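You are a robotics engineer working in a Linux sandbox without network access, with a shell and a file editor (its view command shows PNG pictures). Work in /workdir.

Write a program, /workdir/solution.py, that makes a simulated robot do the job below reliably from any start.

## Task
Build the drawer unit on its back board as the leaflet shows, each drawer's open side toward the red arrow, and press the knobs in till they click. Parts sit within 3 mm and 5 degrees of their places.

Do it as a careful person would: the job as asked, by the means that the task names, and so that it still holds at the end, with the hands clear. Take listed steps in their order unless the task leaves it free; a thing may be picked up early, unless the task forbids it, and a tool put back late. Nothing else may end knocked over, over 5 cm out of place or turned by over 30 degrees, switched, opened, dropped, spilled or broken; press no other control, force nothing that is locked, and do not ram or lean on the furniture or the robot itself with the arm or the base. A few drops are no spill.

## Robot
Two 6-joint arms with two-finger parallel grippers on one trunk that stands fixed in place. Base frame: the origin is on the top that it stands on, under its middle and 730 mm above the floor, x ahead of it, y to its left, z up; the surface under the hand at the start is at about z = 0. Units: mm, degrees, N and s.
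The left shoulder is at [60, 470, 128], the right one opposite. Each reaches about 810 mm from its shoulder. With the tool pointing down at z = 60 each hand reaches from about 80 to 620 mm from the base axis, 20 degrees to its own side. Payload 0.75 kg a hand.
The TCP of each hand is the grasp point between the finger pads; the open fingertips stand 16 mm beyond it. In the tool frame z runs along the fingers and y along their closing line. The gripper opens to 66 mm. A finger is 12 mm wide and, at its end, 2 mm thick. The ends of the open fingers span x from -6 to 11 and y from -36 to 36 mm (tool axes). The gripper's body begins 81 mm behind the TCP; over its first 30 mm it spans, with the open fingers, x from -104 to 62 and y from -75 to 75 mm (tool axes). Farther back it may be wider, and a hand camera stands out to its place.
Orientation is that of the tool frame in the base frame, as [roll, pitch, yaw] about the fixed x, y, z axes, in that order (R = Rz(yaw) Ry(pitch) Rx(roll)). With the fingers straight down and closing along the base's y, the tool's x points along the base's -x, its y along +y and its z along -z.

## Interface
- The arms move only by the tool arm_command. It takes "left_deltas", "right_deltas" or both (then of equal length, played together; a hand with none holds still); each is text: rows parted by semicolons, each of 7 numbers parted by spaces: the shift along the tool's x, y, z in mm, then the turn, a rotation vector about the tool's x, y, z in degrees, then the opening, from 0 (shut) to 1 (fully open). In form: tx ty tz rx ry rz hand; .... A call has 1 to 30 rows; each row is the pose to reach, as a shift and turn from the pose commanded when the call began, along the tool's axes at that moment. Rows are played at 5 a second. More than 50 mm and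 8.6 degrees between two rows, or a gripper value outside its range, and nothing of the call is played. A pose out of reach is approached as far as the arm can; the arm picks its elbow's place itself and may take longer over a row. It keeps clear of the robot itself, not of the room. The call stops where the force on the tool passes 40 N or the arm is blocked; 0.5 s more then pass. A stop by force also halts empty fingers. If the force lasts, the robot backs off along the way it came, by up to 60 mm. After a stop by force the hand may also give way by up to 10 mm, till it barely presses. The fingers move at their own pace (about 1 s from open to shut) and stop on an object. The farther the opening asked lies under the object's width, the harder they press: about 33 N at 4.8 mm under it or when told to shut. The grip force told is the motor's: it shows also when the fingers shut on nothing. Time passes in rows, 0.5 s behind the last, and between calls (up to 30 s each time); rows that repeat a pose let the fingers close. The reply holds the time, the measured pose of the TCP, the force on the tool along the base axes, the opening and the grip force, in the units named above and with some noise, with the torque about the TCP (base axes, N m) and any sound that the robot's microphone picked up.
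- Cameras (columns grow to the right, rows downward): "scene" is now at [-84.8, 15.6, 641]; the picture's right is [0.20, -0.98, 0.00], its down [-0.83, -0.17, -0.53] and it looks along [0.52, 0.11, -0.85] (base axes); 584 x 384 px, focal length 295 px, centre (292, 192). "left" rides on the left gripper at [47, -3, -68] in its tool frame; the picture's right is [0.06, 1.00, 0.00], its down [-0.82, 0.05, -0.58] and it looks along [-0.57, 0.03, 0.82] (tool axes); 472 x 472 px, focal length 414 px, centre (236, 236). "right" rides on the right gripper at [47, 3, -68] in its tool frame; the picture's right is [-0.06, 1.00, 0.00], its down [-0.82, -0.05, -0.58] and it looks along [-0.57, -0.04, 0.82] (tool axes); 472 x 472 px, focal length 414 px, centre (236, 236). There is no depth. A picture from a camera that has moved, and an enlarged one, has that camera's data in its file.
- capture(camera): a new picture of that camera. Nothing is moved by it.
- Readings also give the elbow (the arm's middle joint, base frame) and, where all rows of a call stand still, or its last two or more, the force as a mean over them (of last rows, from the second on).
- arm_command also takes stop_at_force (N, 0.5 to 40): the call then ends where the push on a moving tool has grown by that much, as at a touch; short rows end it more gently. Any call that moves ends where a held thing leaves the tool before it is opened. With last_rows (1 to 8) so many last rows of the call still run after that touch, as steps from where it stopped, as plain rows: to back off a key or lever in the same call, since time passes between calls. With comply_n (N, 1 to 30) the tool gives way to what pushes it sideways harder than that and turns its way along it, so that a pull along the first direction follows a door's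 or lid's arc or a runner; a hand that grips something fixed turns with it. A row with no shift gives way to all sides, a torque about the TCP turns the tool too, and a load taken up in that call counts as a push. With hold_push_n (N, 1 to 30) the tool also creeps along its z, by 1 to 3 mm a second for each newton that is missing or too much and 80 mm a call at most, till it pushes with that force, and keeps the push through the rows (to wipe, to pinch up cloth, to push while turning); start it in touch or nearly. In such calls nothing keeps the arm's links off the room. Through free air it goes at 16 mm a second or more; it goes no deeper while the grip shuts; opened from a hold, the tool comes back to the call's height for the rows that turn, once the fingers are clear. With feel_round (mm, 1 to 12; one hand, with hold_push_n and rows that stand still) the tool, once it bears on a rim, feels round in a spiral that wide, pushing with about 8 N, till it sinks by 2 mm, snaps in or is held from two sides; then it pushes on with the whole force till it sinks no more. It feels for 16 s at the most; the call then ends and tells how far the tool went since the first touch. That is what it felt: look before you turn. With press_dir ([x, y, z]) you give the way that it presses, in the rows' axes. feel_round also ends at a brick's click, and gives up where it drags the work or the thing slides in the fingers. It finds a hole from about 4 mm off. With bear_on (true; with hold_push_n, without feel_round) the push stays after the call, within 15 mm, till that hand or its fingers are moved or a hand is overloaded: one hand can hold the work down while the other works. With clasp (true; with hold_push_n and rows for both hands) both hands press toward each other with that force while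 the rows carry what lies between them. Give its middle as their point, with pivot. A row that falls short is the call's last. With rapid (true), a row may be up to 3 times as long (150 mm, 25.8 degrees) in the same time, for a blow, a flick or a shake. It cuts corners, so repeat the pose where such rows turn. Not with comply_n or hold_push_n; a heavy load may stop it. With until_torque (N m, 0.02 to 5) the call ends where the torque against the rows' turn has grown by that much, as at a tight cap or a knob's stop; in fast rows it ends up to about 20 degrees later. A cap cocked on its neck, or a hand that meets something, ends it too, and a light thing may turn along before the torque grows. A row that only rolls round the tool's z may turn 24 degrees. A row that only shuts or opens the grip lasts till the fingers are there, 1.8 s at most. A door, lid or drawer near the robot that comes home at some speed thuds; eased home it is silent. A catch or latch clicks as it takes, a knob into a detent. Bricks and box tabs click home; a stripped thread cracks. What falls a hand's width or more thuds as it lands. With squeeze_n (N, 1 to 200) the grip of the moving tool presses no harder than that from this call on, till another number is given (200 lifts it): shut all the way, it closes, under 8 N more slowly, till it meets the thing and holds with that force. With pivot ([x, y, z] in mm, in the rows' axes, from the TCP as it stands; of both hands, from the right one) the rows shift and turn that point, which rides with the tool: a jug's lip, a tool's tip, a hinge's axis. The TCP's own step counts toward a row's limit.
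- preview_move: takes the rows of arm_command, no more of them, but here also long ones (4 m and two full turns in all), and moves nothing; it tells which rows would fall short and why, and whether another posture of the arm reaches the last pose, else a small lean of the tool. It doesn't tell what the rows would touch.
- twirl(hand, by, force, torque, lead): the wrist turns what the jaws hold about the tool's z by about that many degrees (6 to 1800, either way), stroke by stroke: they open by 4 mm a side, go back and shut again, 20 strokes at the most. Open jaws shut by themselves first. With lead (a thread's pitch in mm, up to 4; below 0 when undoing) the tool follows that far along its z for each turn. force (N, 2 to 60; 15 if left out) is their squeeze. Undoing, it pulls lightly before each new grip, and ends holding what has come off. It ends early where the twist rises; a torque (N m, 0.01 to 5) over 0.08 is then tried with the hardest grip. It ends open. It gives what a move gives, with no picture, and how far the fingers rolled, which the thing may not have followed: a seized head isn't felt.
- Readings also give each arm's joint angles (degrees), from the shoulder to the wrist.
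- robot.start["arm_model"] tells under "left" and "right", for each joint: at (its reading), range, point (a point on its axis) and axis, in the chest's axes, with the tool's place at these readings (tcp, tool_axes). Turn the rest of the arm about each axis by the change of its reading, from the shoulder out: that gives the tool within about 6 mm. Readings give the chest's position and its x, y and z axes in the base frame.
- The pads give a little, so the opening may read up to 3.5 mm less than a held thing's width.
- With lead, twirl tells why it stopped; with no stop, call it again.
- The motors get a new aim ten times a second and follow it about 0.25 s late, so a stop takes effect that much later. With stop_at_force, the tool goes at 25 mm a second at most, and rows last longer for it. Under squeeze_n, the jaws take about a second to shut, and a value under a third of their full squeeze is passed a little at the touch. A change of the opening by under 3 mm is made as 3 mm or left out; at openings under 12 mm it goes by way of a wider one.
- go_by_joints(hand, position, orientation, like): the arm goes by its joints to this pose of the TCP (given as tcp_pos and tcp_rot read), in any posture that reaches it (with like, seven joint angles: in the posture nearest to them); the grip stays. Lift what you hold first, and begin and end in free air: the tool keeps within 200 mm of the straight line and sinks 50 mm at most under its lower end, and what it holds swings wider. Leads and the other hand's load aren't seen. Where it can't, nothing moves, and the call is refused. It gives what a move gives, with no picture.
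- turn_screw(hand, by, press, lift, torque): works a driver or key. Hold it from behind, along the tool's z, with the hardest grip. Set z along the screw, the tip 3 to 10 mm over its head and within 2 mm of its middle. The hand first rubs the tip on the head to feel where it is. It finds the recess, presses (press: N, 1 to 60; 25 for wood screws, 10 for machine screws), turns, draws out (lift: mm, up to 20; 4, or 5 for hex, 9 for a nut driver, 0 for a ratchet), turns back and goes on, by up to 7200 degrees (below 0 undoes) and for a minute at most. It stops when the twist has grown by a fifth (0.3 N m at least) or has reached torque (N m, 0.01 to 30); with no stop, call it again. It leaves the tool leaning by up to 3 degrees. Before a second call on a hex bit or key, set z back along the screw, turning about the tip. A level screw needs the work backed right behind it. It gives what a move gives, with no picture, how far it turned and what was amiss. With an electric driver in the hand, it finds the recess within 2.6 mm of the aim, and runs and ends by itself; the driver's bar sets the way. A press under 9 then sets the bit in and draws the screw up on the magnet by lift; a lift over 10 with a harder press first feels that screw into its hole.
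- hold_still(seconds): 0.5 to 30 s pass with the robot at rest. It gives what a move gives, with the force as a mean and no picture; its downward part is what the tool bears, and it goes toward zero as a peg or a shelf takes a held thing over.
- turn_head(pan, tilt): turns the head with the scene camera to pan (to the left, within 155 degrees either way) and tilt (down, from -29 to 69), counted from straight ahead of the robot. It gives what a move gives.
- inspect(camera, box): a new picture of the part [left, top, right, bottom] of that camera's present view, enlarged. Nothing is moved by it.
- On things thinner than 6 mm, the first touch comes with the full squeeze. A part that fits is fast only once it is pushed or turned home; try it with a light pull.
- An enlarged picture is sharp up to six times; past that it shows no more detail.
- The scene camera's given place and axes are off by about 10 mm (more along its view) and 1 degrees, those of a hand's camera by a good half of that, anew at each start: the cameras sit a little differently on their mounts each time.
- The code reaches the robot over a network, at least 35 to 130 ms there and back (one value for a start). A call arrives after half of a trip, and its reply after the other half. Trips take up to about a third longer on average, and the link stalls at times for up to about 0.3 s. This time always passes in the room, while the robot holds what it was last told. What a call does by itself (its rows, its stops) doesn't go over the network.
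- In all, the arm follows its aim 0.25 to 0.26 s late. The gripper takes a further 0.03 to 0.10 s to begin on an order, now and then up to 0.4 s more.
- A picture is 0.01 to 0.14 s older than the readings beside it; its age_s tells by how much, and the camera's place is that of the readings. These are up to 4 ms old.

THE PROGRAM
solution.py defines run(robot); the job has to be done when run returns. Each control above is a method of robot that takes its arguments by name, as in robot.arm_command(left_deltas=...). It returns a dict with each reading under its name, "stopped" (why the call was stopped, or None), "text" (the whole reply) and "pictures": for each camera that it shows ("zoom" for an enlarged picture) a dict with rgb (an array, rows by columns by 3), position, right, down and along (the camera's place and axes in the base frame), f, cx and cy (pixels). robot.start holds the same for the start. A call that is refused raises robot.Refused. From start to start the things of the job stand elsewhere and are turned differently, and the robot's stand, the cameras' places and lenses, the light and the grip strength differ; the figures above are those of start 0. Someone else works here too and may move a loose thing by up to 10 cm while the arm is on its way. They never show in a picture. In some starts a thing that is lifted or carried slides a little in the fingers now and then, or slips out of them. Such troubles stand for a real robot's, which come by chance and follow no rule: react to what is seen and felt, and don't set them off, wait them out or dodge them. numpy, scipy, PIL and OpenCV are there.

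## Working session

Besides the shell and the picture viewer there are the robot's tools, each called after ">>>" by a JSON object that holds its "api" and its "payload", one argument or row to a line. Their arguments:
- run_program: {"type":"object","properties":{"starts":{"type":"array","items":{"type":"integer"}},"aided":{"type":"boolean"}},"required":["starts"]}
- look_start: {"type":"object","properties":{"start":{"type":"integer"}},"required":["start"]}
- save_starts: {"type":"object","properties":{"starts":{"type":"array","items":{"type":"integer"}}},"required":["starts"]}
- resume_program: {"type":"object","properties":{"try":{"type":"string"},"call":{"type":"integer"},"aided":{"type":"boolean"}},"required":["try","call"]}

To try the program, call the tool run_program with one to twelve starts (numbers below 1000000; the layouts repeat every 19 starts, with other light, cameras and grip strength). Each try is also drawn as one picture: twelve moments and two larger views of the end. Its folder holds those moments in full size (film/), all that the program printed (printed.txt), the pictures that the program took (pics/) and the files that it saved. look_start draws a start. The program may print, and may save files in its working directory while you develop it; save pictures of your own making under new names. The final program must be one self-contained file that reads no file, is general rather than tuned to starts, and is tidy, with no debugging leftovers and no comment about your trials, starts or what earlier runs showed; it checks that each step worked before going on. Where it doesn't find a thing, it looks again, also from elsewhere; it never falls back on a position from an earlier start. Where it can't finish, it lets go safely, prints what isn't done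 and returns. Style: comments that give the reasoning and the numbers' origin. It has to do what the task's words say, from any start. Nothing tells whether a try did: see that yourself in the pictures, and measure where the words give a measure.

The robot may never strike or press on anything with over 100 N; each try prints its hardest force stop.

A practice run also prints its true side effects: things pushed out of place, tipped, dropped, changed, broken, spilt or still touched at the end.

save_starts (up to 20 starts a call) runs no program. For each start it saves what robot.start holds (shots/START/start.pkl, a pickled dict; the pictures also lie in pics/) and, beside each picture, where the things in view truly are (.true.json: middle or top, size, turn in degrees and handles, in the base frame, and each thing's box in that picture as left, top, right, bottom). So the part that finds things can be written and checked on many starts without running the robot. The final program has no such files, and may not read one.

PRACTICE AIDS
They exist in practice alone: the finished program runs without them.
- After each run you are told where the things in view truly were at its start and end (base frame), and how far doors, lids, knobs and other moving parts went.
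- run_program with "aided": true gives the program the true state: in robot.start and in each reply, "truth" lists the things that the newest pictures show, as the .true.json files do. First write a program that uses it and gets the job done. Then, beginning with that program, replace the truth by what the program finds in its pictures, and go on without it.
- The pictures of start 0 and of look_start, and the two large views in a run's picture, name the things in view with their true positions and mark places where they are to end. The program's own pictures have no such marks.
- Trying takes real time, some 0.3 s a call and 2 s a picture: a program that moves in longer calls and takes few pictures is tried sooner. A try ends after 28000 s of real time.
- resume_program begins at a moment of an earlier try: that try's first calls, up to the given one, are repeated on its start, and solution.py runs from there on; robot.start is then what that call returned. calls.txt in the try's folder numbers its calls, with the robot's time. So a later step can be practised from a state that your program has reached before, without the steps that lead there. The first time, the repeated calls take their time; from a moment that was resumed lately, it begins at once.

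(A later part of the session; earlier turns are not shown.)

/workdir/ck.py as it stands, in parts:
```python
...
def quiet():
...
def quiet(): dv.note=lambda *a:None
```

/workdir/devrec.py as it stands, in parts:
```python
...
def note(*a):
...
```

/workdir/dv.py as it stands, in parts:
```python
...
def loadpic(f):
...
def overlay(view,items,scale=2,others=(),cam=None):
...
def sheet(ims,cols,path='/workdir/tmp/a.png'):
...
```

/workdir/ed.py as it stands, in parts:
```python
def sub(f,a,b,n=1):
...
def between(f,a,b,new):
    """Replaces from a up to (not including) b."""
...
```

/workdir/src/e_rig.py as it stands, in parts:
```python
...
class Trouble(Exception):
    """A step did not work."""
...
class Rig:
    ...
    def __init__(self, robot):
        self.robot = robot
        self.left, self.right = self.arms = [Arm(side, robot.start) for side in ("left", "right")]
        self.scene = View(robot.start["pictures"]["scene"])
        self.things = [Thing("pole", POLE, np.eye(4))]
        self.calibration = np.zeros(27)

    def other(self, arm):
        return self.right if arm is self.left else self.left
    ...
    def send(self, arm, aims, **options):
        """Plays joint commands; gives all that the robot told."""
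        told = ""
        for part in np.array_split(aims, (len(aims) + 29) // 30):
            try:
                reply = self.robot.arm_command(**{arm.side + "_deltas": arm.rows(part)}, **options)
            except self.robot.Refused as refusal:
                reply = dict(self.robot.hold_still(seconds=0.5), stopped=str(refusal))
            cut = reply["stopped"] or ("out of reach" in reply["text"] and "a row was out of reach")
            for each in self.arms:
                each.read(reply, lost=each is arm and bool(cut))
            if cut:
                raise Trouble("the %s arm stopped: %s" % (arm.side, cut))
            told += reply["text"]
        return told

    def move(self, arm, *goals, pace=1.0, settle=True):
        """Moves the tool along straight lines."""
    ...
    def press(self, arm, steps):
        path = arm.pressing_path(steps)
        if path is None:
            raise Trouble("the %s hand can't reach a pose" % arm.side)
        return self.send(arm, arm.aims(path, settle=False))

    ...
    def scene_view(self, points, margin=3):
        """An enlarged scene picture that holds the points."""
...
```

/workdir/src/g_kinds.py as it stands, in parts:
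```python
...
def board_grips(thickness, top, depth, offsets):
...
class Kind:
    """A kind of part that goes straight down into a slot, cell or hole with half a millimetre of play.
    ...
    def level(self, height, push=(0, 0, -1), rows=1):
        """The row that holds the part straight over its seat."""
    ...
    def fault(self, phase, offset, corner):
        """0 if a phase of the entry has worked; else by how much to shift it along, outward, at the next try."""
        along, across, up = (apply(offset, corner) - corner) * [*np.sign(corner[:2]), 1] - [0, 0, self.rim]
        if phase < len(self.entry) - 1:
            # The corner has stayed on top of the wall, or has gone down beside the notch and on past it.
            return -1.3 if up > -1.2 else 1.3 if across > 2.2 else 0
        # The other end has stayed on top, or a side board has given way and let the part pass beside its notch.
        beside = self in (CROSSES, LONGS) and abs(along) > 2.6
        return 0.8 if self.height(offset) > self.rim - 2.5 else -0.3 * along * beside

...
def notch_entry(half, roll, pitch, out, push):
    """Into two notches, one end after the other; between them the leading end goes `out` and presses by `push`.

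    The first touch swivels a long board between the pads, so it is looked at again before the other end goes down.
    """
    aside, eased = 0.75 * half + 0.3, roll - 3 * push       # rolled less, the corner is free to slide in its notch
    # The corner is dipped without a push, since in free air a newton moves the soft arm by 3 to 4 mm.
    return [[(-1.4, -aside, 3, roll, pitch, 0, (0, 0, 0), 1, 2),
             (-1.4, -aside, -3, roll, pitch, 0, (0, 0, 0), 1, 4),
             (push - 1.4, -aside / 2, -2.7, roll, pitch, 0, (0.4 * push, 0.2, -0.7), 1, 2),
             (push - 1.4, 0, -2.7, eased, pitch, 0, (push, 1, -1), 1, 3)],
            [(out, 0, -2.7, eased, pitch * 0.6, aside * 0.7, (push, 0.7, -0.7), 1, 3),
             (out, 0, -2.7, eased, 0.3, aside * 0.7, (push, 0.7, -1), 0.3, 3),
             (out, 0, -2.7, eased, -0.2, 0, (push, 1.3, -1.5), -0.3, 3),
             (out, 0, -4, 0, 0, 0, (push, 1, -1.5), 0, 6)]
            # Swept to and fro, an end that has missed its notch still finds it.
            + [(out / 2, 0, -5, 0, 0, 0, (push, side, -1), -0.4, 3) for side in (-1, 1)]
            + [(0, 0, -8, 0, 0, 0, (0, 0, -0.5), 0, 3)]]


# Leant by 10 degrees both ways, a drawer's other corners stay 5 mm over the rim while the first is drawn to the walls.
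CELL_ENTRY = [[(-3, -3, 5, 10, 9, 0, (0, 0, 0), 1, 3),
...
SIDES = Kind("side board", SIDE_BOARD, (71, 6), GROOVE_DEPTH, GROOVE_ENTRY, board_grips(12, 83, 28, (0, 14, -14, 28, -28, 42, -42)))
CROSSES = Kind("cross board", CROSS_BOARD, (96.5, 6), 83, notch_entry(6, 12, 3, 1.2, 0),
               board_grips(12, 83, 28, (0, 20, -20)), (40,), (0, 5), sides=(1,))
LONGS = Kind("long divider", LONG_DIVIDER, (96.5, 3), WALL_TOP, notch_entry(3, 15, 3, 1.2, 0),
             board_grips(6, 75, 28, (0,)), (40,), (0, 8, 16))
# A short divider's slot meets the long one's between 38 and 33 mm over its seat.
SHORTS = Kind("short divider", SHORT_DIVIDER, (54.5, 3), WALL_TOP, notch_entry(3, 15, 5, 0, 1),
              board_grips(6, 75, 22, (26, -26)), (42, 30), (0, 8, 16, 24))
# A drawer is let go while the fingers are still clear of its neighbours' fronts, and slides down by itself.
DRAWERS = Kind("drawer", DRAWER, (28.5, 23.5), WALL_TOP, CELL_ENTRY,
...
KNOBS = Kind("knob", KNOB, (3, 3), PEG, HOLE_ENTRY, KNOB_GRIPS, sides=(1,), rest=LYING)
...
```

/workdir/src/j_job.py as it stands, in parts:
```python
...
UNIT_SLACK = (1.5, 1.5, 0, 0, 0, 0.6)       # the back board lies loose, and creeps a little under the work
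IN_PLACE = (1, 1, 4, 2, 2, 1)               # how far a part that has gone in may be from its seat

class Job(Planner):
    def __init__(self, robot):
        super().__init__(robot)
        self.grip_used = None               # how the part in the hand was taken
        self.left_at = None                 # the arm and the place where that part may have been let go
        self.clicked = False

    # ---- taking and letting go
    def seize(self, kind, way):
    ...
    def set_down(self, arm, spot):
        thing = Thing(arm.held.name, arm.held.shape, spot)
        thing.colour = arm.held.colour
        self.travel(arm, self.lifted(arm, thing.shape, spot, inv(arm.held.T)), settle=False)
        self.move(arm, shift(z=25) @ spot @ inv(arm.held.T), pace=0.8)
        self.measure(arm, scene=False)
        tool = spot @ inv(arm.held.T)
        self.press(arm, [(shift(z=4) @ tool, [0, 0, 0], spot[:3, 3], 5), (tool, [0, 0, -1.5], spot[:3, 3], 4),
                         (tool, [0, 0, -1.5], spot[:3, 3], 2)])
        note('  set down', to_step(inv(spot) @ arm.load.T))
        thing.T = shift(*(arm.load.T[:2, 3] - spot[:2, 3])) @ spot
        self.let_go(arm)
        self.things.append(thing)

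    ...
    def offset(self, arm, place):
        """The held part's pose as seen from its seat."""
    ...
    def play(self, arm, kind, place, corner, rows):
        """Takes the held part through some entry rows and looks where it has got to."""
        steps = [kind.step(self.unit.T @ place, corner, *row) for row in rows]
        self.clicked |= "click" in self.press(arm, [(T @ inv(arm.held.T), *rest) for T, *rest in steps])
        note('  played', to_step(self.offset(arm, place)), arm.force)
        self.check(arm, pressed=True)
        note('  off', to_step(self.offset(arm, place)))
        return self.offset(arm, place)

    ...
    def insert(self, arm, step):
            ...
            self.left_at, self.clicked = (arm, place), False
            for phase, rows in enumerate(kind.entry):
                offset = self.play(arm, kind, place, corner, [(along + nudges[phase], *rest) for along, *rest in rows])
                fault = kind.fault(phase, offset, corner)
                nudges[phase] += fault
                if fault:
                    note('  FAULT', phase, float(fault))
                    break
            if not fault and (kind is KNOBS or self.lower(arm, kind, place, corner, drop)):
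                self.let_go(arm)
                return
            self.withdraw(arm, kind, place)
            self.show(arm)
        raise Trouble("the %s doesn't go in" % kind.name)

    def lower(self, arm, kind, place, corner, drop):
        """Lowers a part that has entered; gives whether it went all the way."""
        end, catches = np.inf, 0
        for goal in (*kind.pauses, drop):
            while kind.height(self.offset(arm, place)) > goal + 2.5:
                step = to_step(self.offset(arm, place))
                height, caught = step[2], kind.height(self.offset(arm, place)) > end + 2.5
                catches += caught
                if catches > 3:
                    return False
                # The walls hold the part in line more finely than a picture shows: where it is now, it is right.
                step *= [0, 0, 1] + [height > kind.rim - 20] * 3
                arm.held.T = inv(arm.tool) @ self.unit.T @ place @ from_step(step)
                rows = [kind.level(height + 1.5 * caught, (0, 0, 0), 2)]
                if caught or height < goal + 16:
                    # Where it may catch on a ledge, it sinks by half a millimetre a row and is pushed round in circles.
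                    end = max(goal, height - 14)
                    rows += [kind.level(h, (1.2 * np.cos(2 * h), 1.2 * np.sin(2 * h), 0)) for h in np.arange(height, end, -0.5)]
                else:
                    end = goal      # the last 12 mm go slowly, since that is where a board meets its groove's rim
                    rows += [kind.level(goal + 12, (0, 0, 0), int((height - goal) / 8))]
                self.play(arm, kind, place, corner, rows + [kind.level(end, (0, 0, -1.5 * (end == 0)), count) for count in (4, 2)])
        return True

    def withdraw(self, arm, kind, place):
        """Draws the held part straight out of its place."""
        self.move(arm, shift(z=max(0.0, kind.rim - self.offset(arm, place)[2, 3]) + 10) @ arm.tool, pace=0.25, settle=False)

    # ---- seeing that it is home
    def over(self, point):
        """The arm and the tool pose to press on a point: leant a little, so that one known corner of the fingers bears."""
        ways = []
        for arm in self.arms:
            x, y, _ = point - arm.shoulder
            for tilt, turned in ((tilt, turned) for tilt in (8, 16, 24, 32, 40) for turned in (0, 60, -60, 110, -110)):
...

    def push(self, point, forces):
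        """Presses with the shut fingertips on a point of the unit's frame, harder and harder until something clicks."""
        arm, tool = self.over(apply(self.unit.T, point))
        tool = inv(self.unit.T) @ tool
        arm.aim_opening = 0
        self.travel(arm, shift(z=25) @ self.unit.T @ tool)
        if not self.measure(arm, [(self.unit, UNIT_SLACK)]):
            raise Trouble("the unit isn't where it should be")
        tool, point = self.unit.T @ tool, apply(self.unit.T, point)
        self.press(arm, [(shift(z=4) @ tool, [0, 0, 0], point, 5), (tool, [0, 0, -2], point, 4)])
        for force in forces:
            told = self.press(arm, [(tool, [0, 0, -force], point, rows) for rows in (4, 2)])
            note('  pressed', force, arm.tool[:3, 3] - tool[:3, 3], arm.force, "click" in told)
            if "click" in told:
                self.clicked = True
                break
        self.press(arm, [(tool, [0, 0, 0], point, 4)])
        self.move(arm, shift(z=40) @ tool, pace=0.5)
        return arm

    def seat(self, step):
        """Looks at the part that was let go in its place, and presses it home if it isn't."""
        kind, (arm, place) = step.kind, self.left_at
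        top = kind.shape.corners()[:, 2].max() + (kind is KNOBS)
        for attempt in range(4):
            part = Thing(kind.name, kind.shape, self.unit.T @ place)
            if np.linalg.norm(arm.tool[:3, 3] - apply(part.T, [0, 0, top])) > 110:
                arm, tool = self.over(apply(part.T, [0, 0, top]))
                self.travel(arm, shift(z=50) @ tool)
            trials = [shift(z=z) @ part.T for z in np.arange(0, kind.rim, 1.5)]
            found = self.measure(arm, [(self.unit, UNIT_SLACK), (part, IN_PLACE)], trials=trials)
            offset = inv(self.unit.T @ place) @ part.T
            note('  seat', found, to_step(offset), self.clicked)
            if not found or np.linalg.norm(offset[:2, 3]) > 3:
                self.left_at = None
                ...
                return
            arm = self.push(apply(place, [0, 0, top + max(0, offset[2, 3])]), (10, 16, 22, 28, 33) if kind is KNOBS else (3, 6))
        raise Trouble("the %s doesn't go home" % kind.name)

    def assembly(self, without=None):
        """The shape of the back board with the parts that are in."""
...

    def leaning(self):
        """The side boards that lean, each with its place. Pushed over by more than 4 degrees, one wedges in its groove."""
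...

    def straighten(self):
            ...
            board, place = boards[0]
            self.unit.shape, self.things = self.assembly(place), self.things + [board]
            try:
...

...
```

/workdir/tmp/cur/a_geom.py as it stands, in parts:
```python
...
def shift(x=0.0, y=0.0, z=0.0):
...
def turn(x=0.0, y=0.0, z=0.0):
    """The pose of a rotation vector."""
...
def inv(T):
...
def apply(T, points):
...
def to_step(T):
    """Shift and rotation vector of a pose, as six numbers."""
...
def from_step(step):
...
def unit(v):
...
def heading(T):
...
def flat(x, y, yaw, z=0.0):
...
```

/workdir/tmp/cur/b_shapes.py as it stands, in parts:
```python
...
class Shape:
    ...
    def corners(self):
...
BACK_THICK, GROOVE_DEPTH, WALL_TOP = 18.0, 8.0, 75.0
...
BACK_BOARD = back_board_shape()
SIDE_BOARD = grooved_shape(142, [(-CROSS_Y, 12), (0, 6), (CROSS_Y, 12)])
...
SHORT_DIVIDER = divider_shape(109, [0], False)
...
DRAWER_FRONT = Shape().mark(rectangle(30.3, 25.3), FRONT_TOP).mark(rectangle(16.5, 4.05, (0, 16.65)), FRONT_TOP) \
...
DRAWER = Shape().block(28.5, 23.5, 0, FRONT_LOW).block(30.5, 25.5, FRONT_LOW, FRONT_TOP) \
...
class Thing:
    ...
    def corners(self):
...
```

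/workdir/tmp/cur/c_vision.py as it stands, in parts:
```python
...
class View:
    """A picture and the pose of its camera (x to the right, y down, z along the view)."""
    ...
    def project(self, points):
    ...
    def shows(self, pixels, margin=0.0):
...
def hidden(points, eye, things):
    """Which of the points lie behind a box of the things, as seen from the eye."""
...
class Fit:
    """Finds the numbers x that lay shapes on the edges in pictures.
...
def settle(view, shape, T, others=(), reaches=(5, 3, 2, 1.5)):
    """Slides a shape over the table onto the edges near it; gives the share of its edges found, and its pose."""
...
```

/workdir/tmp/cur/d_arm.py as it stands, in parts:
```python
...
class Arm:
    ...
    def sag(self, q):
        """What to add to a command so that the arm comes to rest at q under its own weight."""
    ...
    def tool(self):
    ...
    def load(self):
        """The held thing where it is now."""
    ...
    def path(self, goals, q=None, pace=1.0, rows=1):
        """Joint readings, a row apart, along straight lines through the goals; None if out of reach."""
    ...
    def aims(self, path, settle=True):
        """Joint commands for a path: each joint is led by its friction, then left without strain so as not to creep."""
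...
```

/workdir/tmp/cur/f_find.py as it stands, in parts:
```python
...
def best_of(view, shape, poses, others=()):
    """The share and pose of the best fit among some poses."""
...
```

```bash
cd /workdir && python3 - <<'EOF'
import pickle,re,collections
C=collections.Counter()
for s in (2,15,5,14):
    L=pickle.load(open(f'/workdir/runs/019_start{s}/calls.pkl','rb'))
    for n,name,k,r in L:
        for l in r.get('text','').split('\n'):
            C[re.sub(r'-?\d+\.?\d*','#',l)[:110]]+=1
        for key in r: C['KEY '+key]+=1
    if s==2: print([r['text'] for n,name,k,r in L if n==465][0])
for k,v in C.most_common(): 
    if v<300: print(v,k)
EOF
ls runs/019_start2 | grep -v ck_; tail -5 runs/019_start2/printed.txt; ls runs/019_start2/pics | tail -12; cat shots/2/pics/000_scene.true.json | python3 -c "
import json,sys
for t in json.load(sys.stdin):
    if 'knob' in str(t) or 'dark' in str(t): print(t)" | cut -c1-400 | tail -4
```

```text
t: 792.5
left_tcp_pos: [252.1, 165.0, 142.2]
left_tcp_rot: [178.8, 40.3, 120.8]
left_contact_force: [0.7, -2.1, 32.4]
left_mean force: [1.48, -2.01, 31.7]
left_torque: [-0.35, -0.27, 0.02]
left_grip_width: 0.0
left_finger_force: 25.6
left_joint angles: [58.0, -17.9, 0.0, 135.2, -1.0, 22.4, 0.0]
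left_elbow: [41.0, 499.9, 432.0]
right_tcp_pos: [302.0, -472.9, 260.7]
right_tcp_rot: [-177.5, 0.0, 177.3]
right_contact_force: [-0.6, -1.1, -0.8]
right_mean force: [-0.51, -0.59, -0.36]
right_torque: [0.02, 0.07, 0.0]
right_grip_width: 27.2
right_finger_force: 0.0
right_joint angles: [1.4, -21.7, 0.0, 105.7, -2.5, 96.3, 3.8]
right_elbow: [3.9, -471.0, 429.0]
left joints allow a turn about the tool's z of: [170.0, -170.0]
chest position: [0.2, -0.0, 127.9]
chest axes: [[1.0, 0.0, 0.0003], [0.0, 1.0, 0.0002], [-0.0003, -0.0002, 1.0]]
head pan, tilt: [0.1, 58.1]
208 left_mean force: [#, #, #]
208 right_mean force: [#, #, #]
208 KEY left_mean force
208 KEY right_mean force
193 right joints allow a turn about the tool's z of: [#, #]
193 KEY right joints allow a turn about the tool's z of
58 KEY 3.31 times; it has an f, cx and cy of its own
55 KEY 4.80 times; it has an f, cx and cy of its own
53 KEY 2.89 times; it has an f, cx and cy of its own
52 KEY 4.27 times; it has an f, cx and cy of its own
45 KEY 8.35 times; it has an f, cx and cy of its own
22 KEY 9.14 times; it has an f, cx and cy of its own
22 KEY 9.37 times; it has an f, cx and cy of its own
20 stops so far: #, the hardest at # N
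20 KEY stops so far
19 KEY 8.73 times; it has an f, cx and cy of its own
17 KEY 8.17 times; it has an f, cx and cy of its own
17 KEY 2.91 times; it has an f, cx and cy of its own
16 KEY 8.93 times; it has an f, cx and cy of its own
9 KEY 8.53 times; it has an f, cx and cy of its own
9 KEY 2.39 times; it has an f, cx and cy of its own
8 KEY 2.31 times; it has an f, cx and cy of its own
8 KEY 3.07 times; it has an f, cx and cy of its own
7 KEY 3.73 times; it has an f, cx and cy of its own
7 KEY 3.77 times; it has an f, cx and cy of its own
7 KEY 2.98 times; it has an f, cx and cy of its own
7 KEY 2.95 times; it has an f, cx and cy of its own
6 KEY 4.63 times; it has an f, cx and cy of its own
6 KEY 2.87 times; it has an f, cx and cy of its own
6 KEY 2.76 times; it has an f, cx and cy of its own
5 KEY 4.86 times; it has an f, cx and cy of its own
5 KEY 10.97 times; it has an f, cx and cy of its own
5 KEY 3.80 times; it has an f, cx and cy of its own
5 KEY 3.96 times; it has an f, cx and cy of its own
5 KEY 4.22 times; it has an f, cx and cy of its own
5 KEY 4.36 times; it has an f, cx and cy of its own
5 KEY 7.89 times; it has an f, cx and cy of its own
5 KEY 3.62 times; it has an f, cx and cy of its own
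5 KEY 3.84 times; it has an f, cx and cy of its own
4 KEY 4.09 times; it has an f, cx and cy of its own
4 KEY 9.85 times; it has an f, cx and cy of its own
4 KEY 4.13 times; it has an f, cx and cy of its own
4 KEY 3.59 times; it has an f, cx and cy of its own
4 KEY 3.46 times; it has an f, cx and cy of its own
4 KEY 3.37 times; it has an f, cx and cy of its own
4 KEY 1.59 times; it has an f, cx and cy of its own
4 KEY 1.64 times; it has an f, cx and cy of its own
3 KEY 4.32 times; it has an f, cx and cy of its own
3 KEY 10.67 times; it has an f, cx and cy of its own
3 KEY 5.96 times; it has an f, cx and cy of its own
3 KEY 4.41 times; it has an f, cx and cy of its own
3 KEY 7.53 times; it has an f, cx and cy of its own
3 KEY 6.00 times; it has an f, cx and cy of its own
3 stopped in row # (left hand): the force on the tool passed its limit at # N (the readings are from after the s
3 KEY stopped in row 6 (left hand)
3 KEY 1.68 times; it has an f, cx and cy of its own
3 KEY 8.47 times; it has an f, cx and cy of its own
3 KEY 3.10 times; it has an f, cx and cy of its own
3 KEY 6.95 times; it has an f, cx and cy of its own
3 KEY 7.12 times; it has an f, cx and cy of its own
3 KEY 3.15 times; it has an f, cx and cy of its own
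3 KEY 8.00 times; it has an f, cx and cy of its own
3 KEY 4.87 times; it has an f, cx and cy of its own
3 KEY 2.69 times; it has an f, cx and cy of its own
3 KEY 2.67 times; it has an f, cx and cy of its own
3 KEY 2.84 times; it has an f, cx and cy of its own
2 KEY 7.59 times; it has an f, cx and cy of its own
2 KEY 7.79 times; it has an f, cx and cy of its own
2 KEY 4.52 times; it has an f, cx and cy of its own
2 KEY 4.47 times; it has an f, cx and cy of its own
2 KEY 4.04 times; it has an f, cx and cy of its own
2 KEY 4.17 times; it has an f, cx and cy of its own
2 KEY 7.39 times; it has an f, cx and cy of its own
2 KEY 3.52 times; it has an f, cx and cy of its own
2 KEY 7.11 times; it has an f, cx and cy of its own
2 heard: snap
2 KEY heard
2 KEY 3.92 times; it has an f, cx and cy of its own
2 KEY 6.15 times; it has an f, cx and cy of its own
2 KEY 2.46 times; it has an f, cx and cy of its own
2 KEY 3.25 times; it has an f, cx and cy of its own
2 KEY 5.26 times; it has an f, cx and cy of its own
2 KEY 3.43 times; it has an f, cx and cy of its own
2 KEY 5.51 times; it has an f, cx and cy of its own
2 KEY 6.86 times; it has an f, cx and cy of its own
2 KEY 3.20 times; it has an f, cx and cy of its own
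2 KEY 5.91 times; it has an f, cx and cy of its own
2 KEY 3.12 times; it has an f, cx and cy of its own
2 KEY 3.69 times; it has an f, cx and cy of its own
2 KEY 7.30 times; it has an f, cx and cy of its own
2 KEY 5.31 times; it has an f, cx and cy of its own
2 KEY 6.42 times; it has an f, cx and cy of its own
2 KEY 2.54 times; it has an f, cx and cy of its own
2 KEY 2.59 times; it has an f, cx and cy of its own
2 KEY 2.63 times; it has an f, cx and cy of its own
2 KEY 2.72 times; it has an f, cx and cy of its own
2 KEY 2.61 times; it has an f, cx and cy of its own
2 KEY 2.78 times; it has an f, cx and cy of its own
2 KEY 2.74 times; it has an f, cx and cy of its own
2 KEY 6.64 times; it has an f, cx and cy of its own
2 KEY 8.11 times; it has an f, cx and cy of its own
1 KEY 4.57 times; it has an f, cx and cy of its own
1 KEY 2.00 times; it has an f, cx and cy of its own
1 KEY 11.30 times; it has an f, cx and cy of its own
1 KEY 5.73 times; it has an f, cx and cy of its own
1 KEY 5.67 times; it has an f, cx and cy of its own
1 KEY 4.68 times; it has an f, cx and cy of its own
1 KEY 7.25 times; it has an f, cx and cy of its own
1 KEY 4.74 times; it has an f, cx and cy of its own
1 KEY 6.62 times; it has an f, cx and cy of its own
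1 KEY 6.98 times; it has an f, cx and cy of its own
1 KEY 1.95 times; it has an f, cx and cy of its own
1 KEY 3.56 times; it has an f, cx and cy of its own
1 KEY 8.23 times; it has an f, cx and cy of its own
1 KEY 2.45 times; it has an f, cx and cy of its own
1 KEY 3.88 times; it has an f, cx and cy of its own
1 KEY 3.49 times; it has an f, cx and cy of its own
1 KEY 5.41 times; it has an f, cx and cy of its own
1 KEY 5.17 times; it has an f, cx and cy of its own
1 KEY 6.19 times; it has an f, cx and cy of its own
1 KEY 3.34 times; it has an f, cx and cy of its own
1 KEY 5.65 times; it has an f, cx and cy of its own
1 KEY 3.66 times; it has an f, cx and cy of its own
1 KEY 4.00 times; it has an f, cx and cy of its own
1 KEY 6.10 times; it has an f, cx and cy of its own
1 KEY 1.67 times; it has an f, cx and cy of its own
1 KEY 3.76 times; it has an f, cx and cy of its own
1 KEY 7.58 times; it has an f, cx and cy of its own
1 KEY 5.36 times; it has an f, cx and cy of its own
1 KEY 2.41 times; it has an f, cx and cy of its own
1 KEY 2.43 times; it has an f, cx and cy of its own
1 KEY 4.83 times; it has an f, cx and cy of its own
1 KEY 2.82 times; it has an f, cx and cy of its own
1 KEY 2.80 times; it has an f, cx and cy of its own
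1 KEY 4.60 times; it has an f, cx and cy of its own
1 KEY 2.70 times; it has an f, cx and cy of its own
1 KEY 4.95 times; it has an f, cx and cy of its own
1 KEY 2.53 times; it has an f, cx and cy of its own
1 KEY 6.21 times; it has an f, cx and cy of its own
1 KEY 5.33 times; it has an f, cx and cy of its own
1 KEY 2.27 times; it has an f, cx and cy of its own
1 KEY 2.40 times; it has an f, cx and cy of its own
1 KEY 2.58 times; it has an f, cx and cy of its own
1 KEY 5.82 times; it has an f, cx and cy of its own
1 KEY 7.69 times; it has an f, cx and cy of its own
1 KEY 5.56 times; it has an f, cx and cy of its own
1 KEY 5.62 times; it has an f, cx and cy of its own
1 KEY 5.84 times; it has an f, cx and cy of its own
1 KEY 7.49 times; it has an f, cx and cy of its own
1 KEY 6.49 times; it has an f, cx and cy of its own
1 KEY 5.04 times; it has an f, cx and cy of its own
1 KEY 5.08 times; it has an f, cx and cy of its own
1 KEY 2.65 times; it has an f, cx and cy of its own
1 KEY 3.17 times; it has an f, cx and cy of its own
1 KEY 6.87 times; it has an f, cx and cy of its own
calls.pkl
calls.txt
film
film.png
notes.txt
pics
printed.txt
solution.py
start.pkl
Trouble('a knob could not be put in')
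real 1241 sim 845 calls 495
523_zoom.json
523_zoom.png
531_zoom.json
531_zoom.png
534_left.json
534_left.png
535_zoom.json
535_zoom.png
537_left.json
537_left.png
538_zoom.json
538_zoom.png
```

```bash
cd /workdir && python3 - <<'EOF'
import pickle
for s in (2,15,5,14):
    L=pickle.load(open(f'/workdir/runs/019_start{s}/calls.pkl','rb'))
    for n,name,k,r in L:
        if 'heard' in r: print(s,n,name,r['heard'],r['t'],r['left_contact_force'],r['right_contact_force'])
EOF
python3 sn.py 19 14 'checkpoint s1' 'TROUBLE' plan,played,off,FAULT,seat,lean,at,width | cut -c1-80 | tr '\n' ';' | sed 's/  */ /g' | cut -c1-4200
```

```text
2 464 arm_command snap 790.7 [1.3, -1.0, 23.9] [-0.9, -1.4, -0.1]
15 526 arm_command snap 829.1 [0.0, -1.1, 0.0] [3.3, 10.3, 25.7]
plan cross board None 4.8 ('left', ([329.3, 324.3, 8.]), 0, 12, False) t 191.8 c; at grip [-0.5 0.1 2.6 0.2 -0. -0.1]; width 11.5; played [1.1 -0.6 84.6 -12.2 2.5 0.3] [-6.7 13.4 -5.]; off [1.5 -0.2 82.6 -12.3 0.9 0.3]; played [0.1 -1.1 69.7 -0.3 -0.2 -0.0] [-1.1 1.5 0.]; off [4.6 0.9 69.7 0.6 -2.6 0.3]; FAULT 1 -1.3; played [0.1 -1.3 84.1 -12.4 2.8 0.4] [-6.5 12.5 -5.]; off [0.6 -0.8 82.7 -12.2 1.4 0.4]; played [-1.5 -0.7 70.8 -0.4 -0.1 -0.1] [1.3 -2.5 3.7]; off [-1.4 -1.0 72.0 -0.3 0.3 0.3]; played [-0.1 -1.2 37. -0.2 -0.2 0.0] [-0.4 -1.5 4.5]; off [-1.0 -0.7 37.1 -0.1 -0.6 0.1]; played [1.6 -0.7 -0.4 -0.0 -0.2 -0.] [-3.3 3.1 11.9]; off [0.7 0.3 -0.8 0.3 -0.3 0.1]; seat True [0.6 0.3 -0.1 0.6 -0.5 0.1] False; lean [-0.2] [118] [119]; lean [-0.3] [168] [199];plan cross board None 0.0 ('left', ([370.1, 324.7 , 8.]), 0, 12, False) t 280.5 ; at grip [1.7 -0.5 1.7 0.2 0.2 0.3]; width 11.5; played [-1.6 0.6 80.5 -11.2 3.3 0.4] [8.9 -15.1 3.]; off [-0.6 -0.4 80.4 -12.3 0.4 0.4]; played [-0.5 1.4 74.3 0.3 0.2 -0.2] [7.2 -11.1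 2.]; off [-1.2 0.3 74.0 -0.2 -0.3 0.2]; played [-0.6 0.0 37.6 -0.0 0.5 -0.2] [0.7 -2.7 4.5]; off [-1.7 -0.0 37.9 -0.4 0.0 -0.1]; played [0.3 -1.1 0.9 -0.3 0.2 0.] [6.9 -9.9 16.1]; off [-1.6 -0.9 1.3 -0.5 0.0 -0.2]; seat True [-0.3 0.1 -0.4 -0.1 -0.1 -0.2] False; lean [0.0] [60] [74]; lean [0.0] [187] [196];plan long divider None 0.0 ('left', ([288.3 , 324.0, 8.]), 0, 6, False) t 329.6 ; at grip [1.7 0.6 0.9 0.4 0.2 -0.0]; width 5.0; played [-2.2 2.2 74.9 -14.5 3.4 0.3] [7.9 -13.7 2.]; off [-2.0 1.1 75.2 -15.3 1.7 -0.3]; played [-0.8 -0.2 67.1 0.0 -0.0 -0.3] [6.9 -9.8 3.7]; off [-2.4 0.2 66.4 0.2 0.4 0.0]; played [-0.4 0.1 40.1 0.0 -0.1 -0.1] [1.7 -2.9 5.6]; off [-3.7 1.0 39.7 0.4 -0.4 0.1]; played [2.4 -0.4 6.0 -0.7 -0.2 0.0] [0.5 -2.2 16.8]; off [-1.1 1.2 5.8 0.4 -1.4 0.5]; played [1.6 -0.6 3.3 -0.5 -0.2 0.2] [2. 0.2 11.3]; off [-1.1 0.9 3.9 0.0 -1.8 0.5]; played [1.8 -0.8 3.0 -0.4 -0.3 0.2] [2.4 1. 12.4]; off [-1.3 0.7 3.4 -0.3 -1.9 0.7]; played [1.9 -0.8 3.1 -0.4 -0.3 0.1] [3.7 -0.6 17.7]; off [-1.2 0.2 3.1 -0.2 -1.8 0.6]; played [-1.8 1.8 74.5 -14.4 3.6 0.4] [7.8 -12.5 1.8]; off [-1.7 1.1 74.5 -15.1 1.5 -0.4]; played [-0.9 -0.1 67.9 -0.1 -0.0 0.0] [6.2 -9.1 2.7]; off [-0.3 -0.2 66.9 0.0 -1.4 0.2]; played [0.2 -0.5 39.2 -0.1 0.2 -0.2] [1.1 -3. 5.2]; off [-1.3 -0.4 39.0 0.1 0.2 0.1]; played [1.0 -0.0 0.3 -0.1 -0.1 -0.2] [3.6 -6.1 16.8]; off [-0.1 0.3 0.1 0.5 -0.3 0.0]; seat True [-0.2 1.2 -0.1 0.7 0.0 0.0] False; lean [-0.0] [9] [10]; lean [6.1] [188] [193]; at grip [1.2 1.3 0.7 -0.0 0.1 -0.1]; width 11.5; lean [-0.0] [61] [81]; lean [-0.3] [128] [134];plan short divider None 0.0 ('left', ([206.5, 323.4, 8.]), 0, 6, False) t 449.3 ; at grip [-0.2 -0.4 2.1 0.2 -0. 0.2]; width 5.0; played [0.8 0.3 75.5 -11.6 -4.9 -0.7] [-6. 12.3 -4.2]; off [-0.3 0.4 75.2 -11.9 -4.8 -0.3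]; played [0.6 0.0 64.5 0.0 -0.0 0.1] [5.2 -7.1 2.9]; off [-0.0 0.3 64.3 -0.1 -0.8 0.0]; played [0.5 -1.0 41.1 0.1 0.0 0.0] [2.3 -2.2 5.2]; off [-0.8 0.2 41.0 -0.0 0.0 0.1]; played [0.2 -1.3 30.3 -0.1 -0.1 0.0] [2.1 2.6 2.9]; off [-0.1 0.1 29.8 -0.1 -1.3 -0.0]; played [2.0 -1.2 -1.2 0.1 -0.3 0.0] [2. 0.4 7.8]; off [1.2 0.3 -0.2 0.1 -0.2 -0.2]; seat True [-0.0 -0.0 -0.7 -0.1 0.1 -0.1] False; lean [-0.1] [134] [145]; lean [-0.0] [190] [197];plan short divider None 0.0 ('left', ([247.4, 323.7, 8.]), 0, 6, False) t 504.1 ; at grip [-0.1 -0.4 1.8 0.3 0.1 0.1]; width 5.0; played [1.1 -0.8 77.6 12.1 -4.9 0.2] [7.5 -9.9 6.5]; off [-1.3 1.3 77.8 12.7 -3.8 -0.1]; played [-0.7 -0.9 70.0 -0.2 0.6 -0.0] [2.5 -4.4 5.]; off [0.2 0.5 70.0 -0.7 -1.8 0.2]; played [-0.0 -1.1 40.0 -0.0 -0.1 -0.0] [1.3 -0.9 5.3]; off [-0.3 -0.0 39.0 -0.3 -0.9 0.3]; played [-0.3 -2.8 36.0 -0.3 0.4 0.1] [-4.6 10.3 6.]; off [-0.3 -0.3 37.1 -0.0 0.0 0.3]; played [-0.4 -1.8 37.0 -0.3 0.4 0.2] [-4.6 10. 7.6];
```

```bash
cd /workdir && cat > tmp/r2.py <<'EOF'
import sys; sys.path.insert(0,'/workdir')
from ck import *
quiet()
run='runs/019_start14'; job=load(run,'s3'); r=job.robot
pics=[(c[0],c[1]) for c in r.log if c[1] in('capture','inspect')]
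ims=[]
for (n,name),f in zip(pics,r.files):
    if name=='inspect' and 215<n<470:
        v=View(loadpic(f),job.scene.T)
        if not v.shows(v.project(job.unit.corners)).mean()>0.9 or v.f<700: continue
        T=settle(v,BACK_BOARD,job.unit.T,[Thing('u',job.assembly(),job.unit.T@shift(z=0.5))],(4,2.5,1.5))[1]; out=[]
        for kind,place in job.done[:2]:
            seat=T@place; others=[Thing('unit',job.assembly(place),T)]
            fit=max((Fit([(v,SIDE_BOARD,lambda x:(v.T,seat@shift(z=x[1])@turn(x=x[0],y=x[2])),others)],[5,3,2],(4,2.5,1.5),[s,z,0]) for s in (0,3,6) for z in (0,3)),key=lambda f:f.merit)
            out.append('%s %d/%d'%(fit.x.round(1),fit.hits[0],fit.expected[0]))
        print(n,*out)
        if n in(231,243,252,351): ims.append(overlay(v,[],600/max(v.size)))
EOF
python3 tmp/r2.py | awk 'NR%2==1' | head -40
```

```text
226 [-0.1  0.   0.5] 124/180 [ 0.2  0.5 -0.3] 157/166
232 [-0.6  0.7  0.5] 123/203 [ 0.3  0.6 -0.2] 164/176
238 [4.9 0.4 0. ] 63/252 [ 3.2  0.7 -0.2] 184/191
244 [9.1 1.  0.1] 113/276 [ 5.4  1.1 -0.3] 191/193
250 [9.7 1.5 0.1] 131/281 [ 4.2 -0.1 -0.1] 193/195
260 [ 0.3 -1.   0.4] 102/189 [ 5.9 -0.2 -0.1] 160/169
266 [3.6 1.5 0.9] 73/215 [ 5.9 -0.1 -0.1] 168/175
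272 [ 1.2 -0.6  0.2] 30/236 [ 6.3  0.7 -0.2] 192/193
277 [3.2 2.5 0.6] 88/236 [ 6.4  0.9 -0.2] 193/194
297 [ 0.4 -0.6  0.2] 98/236 [-0.6 -0.6 -0. ] 178/184
303 [-1.5  2.4  0.2] 120/232 [-0.3 -0.1  0.1] 189/199
309 [-0.2  0.2 -0.1] 148/247 [-0.2 -0.7 -0. ] 192/199
316 [-0.3  0.5 -0.4] 142/248 [-0.1 -0.5 -0.1] 190/196
321 [-0.6  0.7  0. ] 161/250 [-0.2 -0.7 -0.1] 195/200
337 [-0.3  0.2 -0. ] 161/250 [-0.1 -0.6 -0.1] 189/198
343 [ 0.  -0.4 -0. ] 128/240 [-0.2 -0.7 -0. ] 187/195
349 [-0.6  3.2 -1.6] 132/255 [-0.4  0.9  1.5] 184/191
355 [ 0.7 -0.8 -0.1] 214/249 [-0.3 -0.4  0. ] 185/192
385 [ 0.8 -0.6 -0.1] 145/255 [-0.4 -0.7 -0. ] 181/187
395 [-0.1  0.5 -0. ] 145/256 [-0.4 -0.6 -0. ] 182/188
401 [ 0.3  1.3 -1.2] 145/248 [-0.5  0.4  0.9] 184/194
407 [-0.6  1.2 -0.1] 145/248 [-0.1 -0.5  0.1] 192/198
414 [ 0.6 -1.   0.1] 214/251 [-0.3 -0.7 -0. ] 183/185
443 [-0.2  0.4  0. ] 142/250 [-0.3 -0.7 -0.1] 180/186
453 [-0.  0.  0.] 131/249 [-0.3 -0.7 -0. ] 182/187
459 [ 0.2 -0.1 -0. ] 152/250 [-0.3 -0.6 -0. ] 181/186
465 [-0.4  0.6  0. ] 156/253 [-0.2 -0.7 -0.1] 184/188
```

```bash
cd /workdir && for s in 2 5 15; do echo "== $s"; python3 sn.py 19 $s 'checkpoint s4' 'checkpoint s6' plan,off,FAULT,TROUBLE | cut -c1-60 | sed 's/plan short.*/\nP/; s/TROUBLE.*/TROUBLE/; s/  off //' | tr '\n' ' ' | sed 's/  */ /g; s/ P/\nP/g'; echo; done;  echo == 14; python3 sn.py 19 14 'checkpoint s5' '' plan,off,FAULT,TROUBLE | cut -c1-60 | sed 's/plan short.*/\nP/; s/TROUBLE.*/TROUBLE/; s/  off //' | tr '\n' ' ' | sed 's/  */ /g; s/ P/\nP/g'
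```

```text
== 2

P [-0.7 0.6 75.9 -12.5 -3.3 0.2] [0.4 0.8 65.9 0.0 -0.3 -0.1] [-1. 0.6 42.1 0.0 0.2 0.1] [0.7 0.7 27.9 0.0 -0.3 -0.1] [0.9 0.1 -1.5 -0.2 -0.4 0.0]
P [-1.5 -0.1 77.2 -12.7 -2.4 0.4] FAULT 0 -1.3 [1.4 0.0 74.6 -12.1 -5.0 0.2] [0.6 0.5 66.5 0.1 -1.4 -0.2] [-0.5 0.4 40.4 -0.0 0.1 -0.2] [-0.6 0.6 27.9 -0.0 0.0 -0.2] [-1.0 0.5 0.3 0.0 0.4 -0.1] 
== 5

P [-0.0 0.6 74.2 -12.0 -4.4 0.3] [0.6 0.2 63.0 0.4 -0.2 0.2] [0.6 0.5 39.9 -0.0 0.0 -0.0] [-0.8 0.2 37.0 0.3 1.8 -0.6] [-1.0 -0.3 37.4 -0.2 2.4 -0.5] [-1.3 -0.4 37.2 -0.4 2.9 -0.5] [-1.1 -0.3 37.3 -0.5 2.6 -0.4] [-1.6 0.4 77.3 -12.1 -2.8 -0.1] FAULT 0 -1.3 [2.8 1.5 72.6 12.4 -8.2 0.5] [4.7 -0.6 69.1 -0.3 -6.1 -0.0] FAULT 1 0.8 [-1.0 0.7 77.4 12.0 -3.7 0.8] [0.4 0.2 65.6 -0.1 -1.2 0.0] [-0.0 0.9 40.6 -0.0 0.1 0.1] [-0.3 -0.0 36.4 0.4 1.4 -0.0] [-0.2 -0.0 36.6 0.6 1.5 -0.2] [-0.3 -0.5 30.4 -0.0 0.7 0.1] [-0.1 0.2 6.9 0.0 0.6 0.2]
P [-1.8 -0.3 77.3 -12.3 -2.8 0.1] FAULT 0 -1.3 [2.6 -1.1 75.3 -12.5 -5.2 -0.0] [1.0 0.4 64.0 0.0 -1.9 -0.4] [1.5 0.6 40.8 0.3 -0.4 -0.0] [1.1 0.5 26.4 0.0 -0.0 -0.0] [0.4 -0.0 -0.7 0.2 0.1 -0.2] 
== 15

P [-1.1 0.1 77.2 12.1 -3.3 0.5] [-0.3 1.5 70.5 0.1 0.7 0.3] TROUBLE [-6.5 -2.6 76.4 11.1 -0.8 1.0] FAULT 0 -1.3 [0.0 -0.1 75.0 11.8 -4.4 0.1] [0.3 0.8 68.6 0.2 -1.0 0.1] [0.0 1.0 42.9 -0.2 -0.1 0.1] [0.4 0.1 27.7 -0.8 -0.3 0.1] [3.6 0.7 8.6 -0.3 0.5 0.1]
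P [-1.1 0.5 76.6 -12.1 -3.0 0.0] [-2.9 0.8 70.3 0.2 3.4 -0.6] FAULT 1 0.8 [-1.1 0.5 75.5 -12.0 -2.9 -0.2] [0.7 0.7 67.4 -0.1 -1.0 0.0] [-0.1 0.3 42.7 -0.0 0.2 0.2] [0.2 0.6 27.8 0. -0.0 0.2] [-0.9 0.2 0.6 0.4 0.4 0.1] 
== 14

P [-1.3 1.3 77.8 12.7 -3.8 -0.1] [0.2 0.5 70.0 -0.7 -1.8 0.2] [-0.3 -0.0 39.0 -0.3 -0.9 0.3] [-0.3 -0.3 37.1 -0.0 0.0 0.3] TROUBLE [-1.2 1.2 79.1 12.4 -4.5 0.1] FAULT 0 -1.3 [1.6 0.7 77.2 12.5 -4.6 0.3] [-0.7 0.1 66.3 -0.4 -1.0 0.4] [-0.8 -0.1 41.5 -0.3 -0.3 0.3] TROUBLE [-1.6 1.6 78.6 12.3 -4.2 0.1] FAULT 0 -1.3 [-0.5 0.8 75.5 12.1 -4.7 0.9] [0.8 0.4 69.9 -0.7 -2.2 0.0] [-0.7 0.0 40.3 -0.1 -0.3 -0.0] TROUBLE 
```

```bash
cd /workdir && python3 - <<'EOF'
from ed import *
between('g_kinds.py','    aside, eased =','# Leant by 10','''    # Where it is pushed outward, the corner starts farther in, and is rolled less so as to slide freely in its notch.
    aside, inset, eased, deep = 0.75 * half + 0.3, 1.4 + 0.7 * push, roll - 3 * push, 2.7 + push
    # The corner is dipped without a push, since in free air a newton moves the soft arm by 3 to 4 mm.
    return [[(-inset, -aside, 3, roll, pitch, 0, (0, 0, 0), 1, 2),
             (-inset, -aside, -3, roll, pitch, 0, (0, 0, 0), 1, 4),
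             (-1.4, -aside / 2, -deep, roll, pitch, 0, (0.3 * push, 0.2, -0.7), 1, 2),
             (push - 1.4, 0, -deep, eased, pitch, 0, (push, 1, -1), 1, 3)],
            [(out, 0, -deep, eased, pitch * 0.6, aside * 0.7, (push, 0.7, -0.7), 1, 3),
             (out, 0, -2.7, eased, 0.3, aside * 0.7, (push, 0.7, -1), 0.3, 3),
             (out, 0, -2.7, eased, -0.2, 0, (push, 1.3, -1.5), -0.3, 3),
             (out, 0, -4, 0, 0, 0, (push, 1, -1.5), 0, 6)]
            # Swept to and fro, an end that has missed its notch still finds it.
            + [(out / 2, 0, -5, 0, 0, 0, (push, side, -1), -0.4, 3) for side in (-1, 1)]
            + [(0, 0, -8, 0, 0, 0, (0, 0, -0.5), 0, 3)]]


''')
between('g_kinds.py',"# A short divider's slot meets","# A drawer is let go",'''# A short divider's slot meets the long one's 37 mm over its seat. It is held over that slot, since a push beside it
# tips the whole frame, and so has to be let go before the fingers come down on the long divider.
SHORTS = Kind("short divider", SHORT_DIVIDER, (54.5, 3), WALL_TOP, notch_entry(3, 15, 5, 0, 0.9),
              board_grips(6, 75, 24, (0,)), (41, 32.5), (27, 31))
''')
sub('g_kinds.py',"board_grips(12, 83, 28, (0, 20, -20)), (40,), (0, 5), sides=(1,))","board_grips(12, 83, 28, (0, 20, -20)), (55, 25), (0, 5), sides=(1,))")
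sub('g_kinds.py',"board_grips(6, 75, 28, (0,)), (40,), (0, 8, 16))","board_grips(6, 75, 28, (0,)), (50, 25), (0, 8, 16))")
sub('g_kinds.py','''        # The other end has stayed on top, or a side board has given way and let the part pass beside its notch.
        beside = self in (CROSSES, LONGS) and abs(along) > 2.6
        return 0.8 if self.height(offset) > self.rim - 2.5 else -0.3 * along * beside''','''        return 0.8 * (self.height(offset) > self.rim - 2.5)        # the other end has stayed on top''')
between('j_job.py','    def lower(self','    def withdraw(self','''    def lower(self, arm, kind, place, corner, drop):
        """Lowers a part that has entered; gives whether it went all the way."""
        end, catches = kind.rim - 8, 0
        for goal in (*kind.pauses, drop):
            while kind.height(self.offset(arm, place)) > goal + 2.3:
                step = to_step(self.offset(arm, place))
                height, caught = step[2], kind.height(self.offset(arm, place)) > end + 2.3
                catches += caught
                if catches > 3 or kind in (CROSSES, LONGS) and self.beside_notch(step[0]):
                    return False
                # The walls hold the part in line more finely than a picture shows: where it is now, it is right.
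                step *= [0, 0, 1] + [height > kind.rim - 20] * 3
                arm.held.T = inv(arm.tool) @ self.unit.T @ place @ from_step(step)
                rows = [kind.level(height + 1.5 * caught, (0, 0, 0), 2)]
                if caught or goal > 0 and height < goal + 11:
                    # On a ledge the load grows by 3 N a millimetre, and soon holds the part fast. So there it sinks
                    # by only a millimetre while it is pushed once round in a circle.
                    end = max(goal, height - 5) if caught else goal
                    rows += [kind.level(h, (1.1 * np.cos(2 * np.pi * h), 1.1 * np.sin(2 * np.pi * h), 0))
                             for h in np.arange(height + 1.5 * caught, end + 1, -1 / 8)]
                else:
                    end = goal      # the last 12 mm go slowly, since that is where a board meets its groove's rim
                    rows += [kind.level(goal + 12, (0, 0, 0), int((height - goal) / 8))] * int(height > goal + 16)
                self.play(arm, kind, place, corner, rows + [kind.level(end, (0, 0, -1.5 * (end == 0)), count) for count in (4, 2)])
        return True

    def beside_notch(self, along):
        """Whether a side board has given way and let an end pass beside its notch.

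        The 3.5 mm that this takes shift the part, or lean the two boards by 2.7 degrees or more between them.
        """
        return abs(along) > 2.6 or self.leans().sum() > 2

''')
between('j_job.py','    def leaning(self','            self.unit.shape, self.things = self.assembly(place)','''    def leans(self):
        """By how much each side board leans outward; 0 where it is hidden."""
        view, found = self.scene_view(self.unit.corners, margin=8), []
        for _, place in self.done[:2]:
            seat = self.unit.T @ place
            others = [Thing("unit", self.assembly(place), self.unit.T)] + [part for arm in self.arms for part in arm.blinds] \\
                + [arm.load for arm in self.arms if arm.held]
            fit = max((Fit([(view, SIDE_BOARD, lambda x: (view.T, seat @ turn(x=x[0])), others)], [5], (4, 2.5, 1.5), [start])
                       for start in (0, 3, 6, 9, -4)), key=lambda fit: fit.merit)
            note('  lean', fit.x, fit.hits, fit.expected)
            found.append(fit.x[0] * (fit.share > 0.7 and fit.hits[0] > 30))
        return np.array(found)

    def straighten(self):
        """Stands each side board that leans upright. Pushed over by more than 4 degrees, one wedges in its groove."""
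        for _ in range(3):
            leans = self.leans()
            worst = abs(leans).argmax()
            if abs(leans[worst]) < 1.5:
                return
            place = self.done[worst][1]
            board = Thing(SIDES.name, SIDE_BOARD, self.unit.T @ place @ turn(x=leans[worst]))
''')
# sounds
sub('e_rig.py','''gives all that the robot told."""
        told = ""
''','''gives whether something clicked meanwhile."""
        clicked = False
''')
sub('e_rig.py','''            if cut:
                raise Trouble("the %s arm stopped: %s" % (arm.side, cut))
            told += reply["text"]
        return told
''','''            self.clicked |= any(word in str(reply.get("heard")) for word in ("click", "snap"))
            if cut:
                raise Trouble("the %s arm stopped: %s" % (arm.side, cut))
''')
sub('e_rig.py','''gives whether something clicked meanwhile."""
        clicked = False
''','''listens for a knob's click meanwhile."""
''')
sub('e_rig.py','Plays joint commands; listens','Plays joint commands, and listens')
sub('e_rig.py','''        self.calibration = np.zeros(27)
''','''        self.calibration = np.zeros(27)
        self.clicked = False
''')
sub('e_rig.py','        return self.send(arm, arm.aims(path, settle=False))','        self.send(arm, arm.aims(path, settle=False))')
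sub('j_job.py','''        self.clicked = False

''','''
''')
sub('j_job.py','self.clicked |= "click" in self.press(','self.press(')
between('j_job.py','        for force in forces:','        self.move(arm, shift(z=40) @ tool, pace=0.5)','''        self.bear_down(arm, tool, point, forces)
''')
sub('j_job.py','''    def push(self, point, forces):''','''    def bear_down(self, arm, tool, point, forces):
        """Presses down with one force after the other, until something clicks."""
        steps = [(tool, [0, 0, -force], point, rows) for force in forces for rows in (4, 2)]
        for k in range(0, len(steps), 2):
            if not self.clicked:
                self.press(arm, steps[k:k + 2])
                note('  pressed', steps[k][1], arm.tool[:3, 3] - tool[:3, 3], arm.force, self.clicked)
        self.send(arm, [arm.q + arm.sag(arm.q)] * 3)

    def push(self, point, forces):''')
sub('j_job.py','(10, 16, 22, 28, 33) if kind is KNOBS else (3, 6))','KNOB_FORCES if kind is KNOBS else (3, 6))')
sub('j_job.py','''IN_PLACE = ''','''KNOB_FORCES = (10, 14, 17)                  # with the joints' friction, 19 N read as 40 N, at which the robot stops
IN_PLACE = ''')
sub('j_job.py','''            if not fault and (kind is KNOBS or self.lower(arm, kind, place, corner, drop)):
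''','''            if not fault and kind is KNOBS:
                self.bear_down(arm, arm.tool, arm.load.T[:3, 3], KNOB_FORCES[:2])
            if not fault and (kind is KNOBS or self.lower(arm, kind, place, corner, drop)):
''')
EOF
python3 sn.py 19 5 '' 'checkpoint ready' front,shade | tr '\n' ';'; echo;  python3 sn.py 19 14 '' 'checkpoint ready' front,shade | tr '\n' ';'; echo; python3 sn.py 19 5 'checkpoint s9' 'plan drawer pale inf' plan,at,width,set,measure,TROUBLE,front | cut -c1-130 | grep -v '^  m' ; ls runs/019_start5/pics | head -20 | grep png | tr '\n' ' '
```

```text
  front 0.7 [132.4 -79.5];  front 0.8 [488.6 -45.6];  front 0.8 [299.0 -166.3];  front 0.9 [236.9 -50.3];  front 0.6 [368.7 -64.1];  front 0.5 [388.8 26.2];  front 0.4 [456.0 99.3];  front 0.4 [453.7 113.6];  front 0.3 [421.0 34.6];  front 0.4 [250.6 -151.6];  shade 0.5;  shade 0.9;  shade 1.1;  shade 1.0;  shade 0.4;  front 0.2 [335.2 -176.6];  front 0.5 [251.0 -150.3];  front 0.1 [273.8 281.0];  front 0.5 [388.8 26.2];  front 0.5 [251.0 -150.3];  front 0.5 [388.8 26.2];  front 0.5 [455.9 113.8];  front 0.5 [475.2 98.1];
  front 0.9 [312.4 -193.3];  front 0.9 [385.9 -49.1];  front 0.8 [215.8 -219.1];  front 0.9 [219.3 -128.6];  front 0.6 [297.5 -110.2];  front 0.8 [379.8 -185.0];  front 0.4 [451.5 144.4];  front 0.4 [454.7 -51.6];  shade 1.3;  shade 0.9;  shade 0.5;  shade 0.9;  shade 0.5;  front 0.6 [297.5 -110.2];  front 0.6 [297.5 -110.2];  front 0.3 [329.3 -100.1];  front 0.3 [187.9 -112.4];  front 0.6 [297.5 -110.2];  front 0.6 [451.7 -32.3];  front 0.6 [451.7 -32.4];
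plan drawer pale 56.2 ('right', ([299.0, -166.3, 0.]), 0, 51, ([215., -35., 0.])) t 766.2 call 499
  at grip [0.7 1.6 -1.3 -0.5 0.0 0.3]
  width 50.6
  set down [-0.8 0.2 0.0 0.0 0.2 0.0]
plan drawer pale 78.3 ('right', ([214.1, -35.2, 0.]), 10, 51, ([390., 0., 0.])) t 808.7 call 514
  at grip [-0.1 0.1 -0.8 0. -0.1 0.0]
  width 50.6
  set down [8.9 4.3 23.2 1.2 -2.5 0.1]
plan drawer pale 74.5 ('right', ([488.6, -45.6, 0.]), 20, 51, ([145., 0., 0.])) t 840.5 call 528
TROUBLE a drawer isn't where it was t 851.9 call 530
  front 0.6 [398.6 15.9]
  front 0.4 [456.5 99.5]
  front 0.4 [453.7 113.6]
  front 0.3 [539.4 -71.8]
  front 0.3 [456.7 39.7]
  front 0.3 [461.1 286.0]
  front 0.3 [426.8 -31.]
  front 0.3 [198.0 327.5]
  front 0.5 [398.6 15.9]
  front 0.2 [593.4 -36.1]
  front 0.5 [398.6 15.9]
  front 0.5 [475.2 96.4]
  front 0.5 [455.9 113.9]
  front 0.4 [480.3 291.9]
000_left.png 000_right.png 000_scene.png 005_scene.png 006_zoom.png 007_zoom.png 008_zoom.png 009_zoom.png 010_zoom.png 011_zoom.png 
```

```bash
cd /workdir && cat > tmp/r3.py <<'EOF'
import sys; sys.path.insert(0,'/workdir')
from ck import *
quiet(); ims=[]
for run,xy,yaw in (('runs/019_start5',(388.8,26.2),-75),('runs/019_start14',(297.5,-110.2),-73)):
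    job=load(run,'ready'); r=job.robot
    pics=[(c[0],c[1]) for c in r.log if c[1] in('capture','inspect')]
    for (n,name),f in zip(pics,r.files):
        if name=='inspect' and n<30:
            v=View(loadpic(f),job.scene.T); T=flat(*xy,yaw)
            if v.f>1500 and v.shows(v.project(apply(T,DRAWER.corners()))).all():
                sh,T=best_of(v,DRAWER_FRONT,[T@turn(z=y) for y in (0,180,90,-90)]); print(n,sh,T[:2,3],heading(T),v.f,v.size)
                ims+=[overlay(v,[],450/max(v.size)),overlay(v,[Thing('d',DRAWER_FRONT,T)],450/max(v.size))]; break
sheet(ims,4)
EOF
python3 tmp/r3.py
```

```text
15 0.5530546623794212 [388.82  26.24] -75.40990194898288 2414.2 [584 384]
14 0.6352201257861635 [ 297.59 -110.21] -72.44062044622505 2372.8 [584 384]
```

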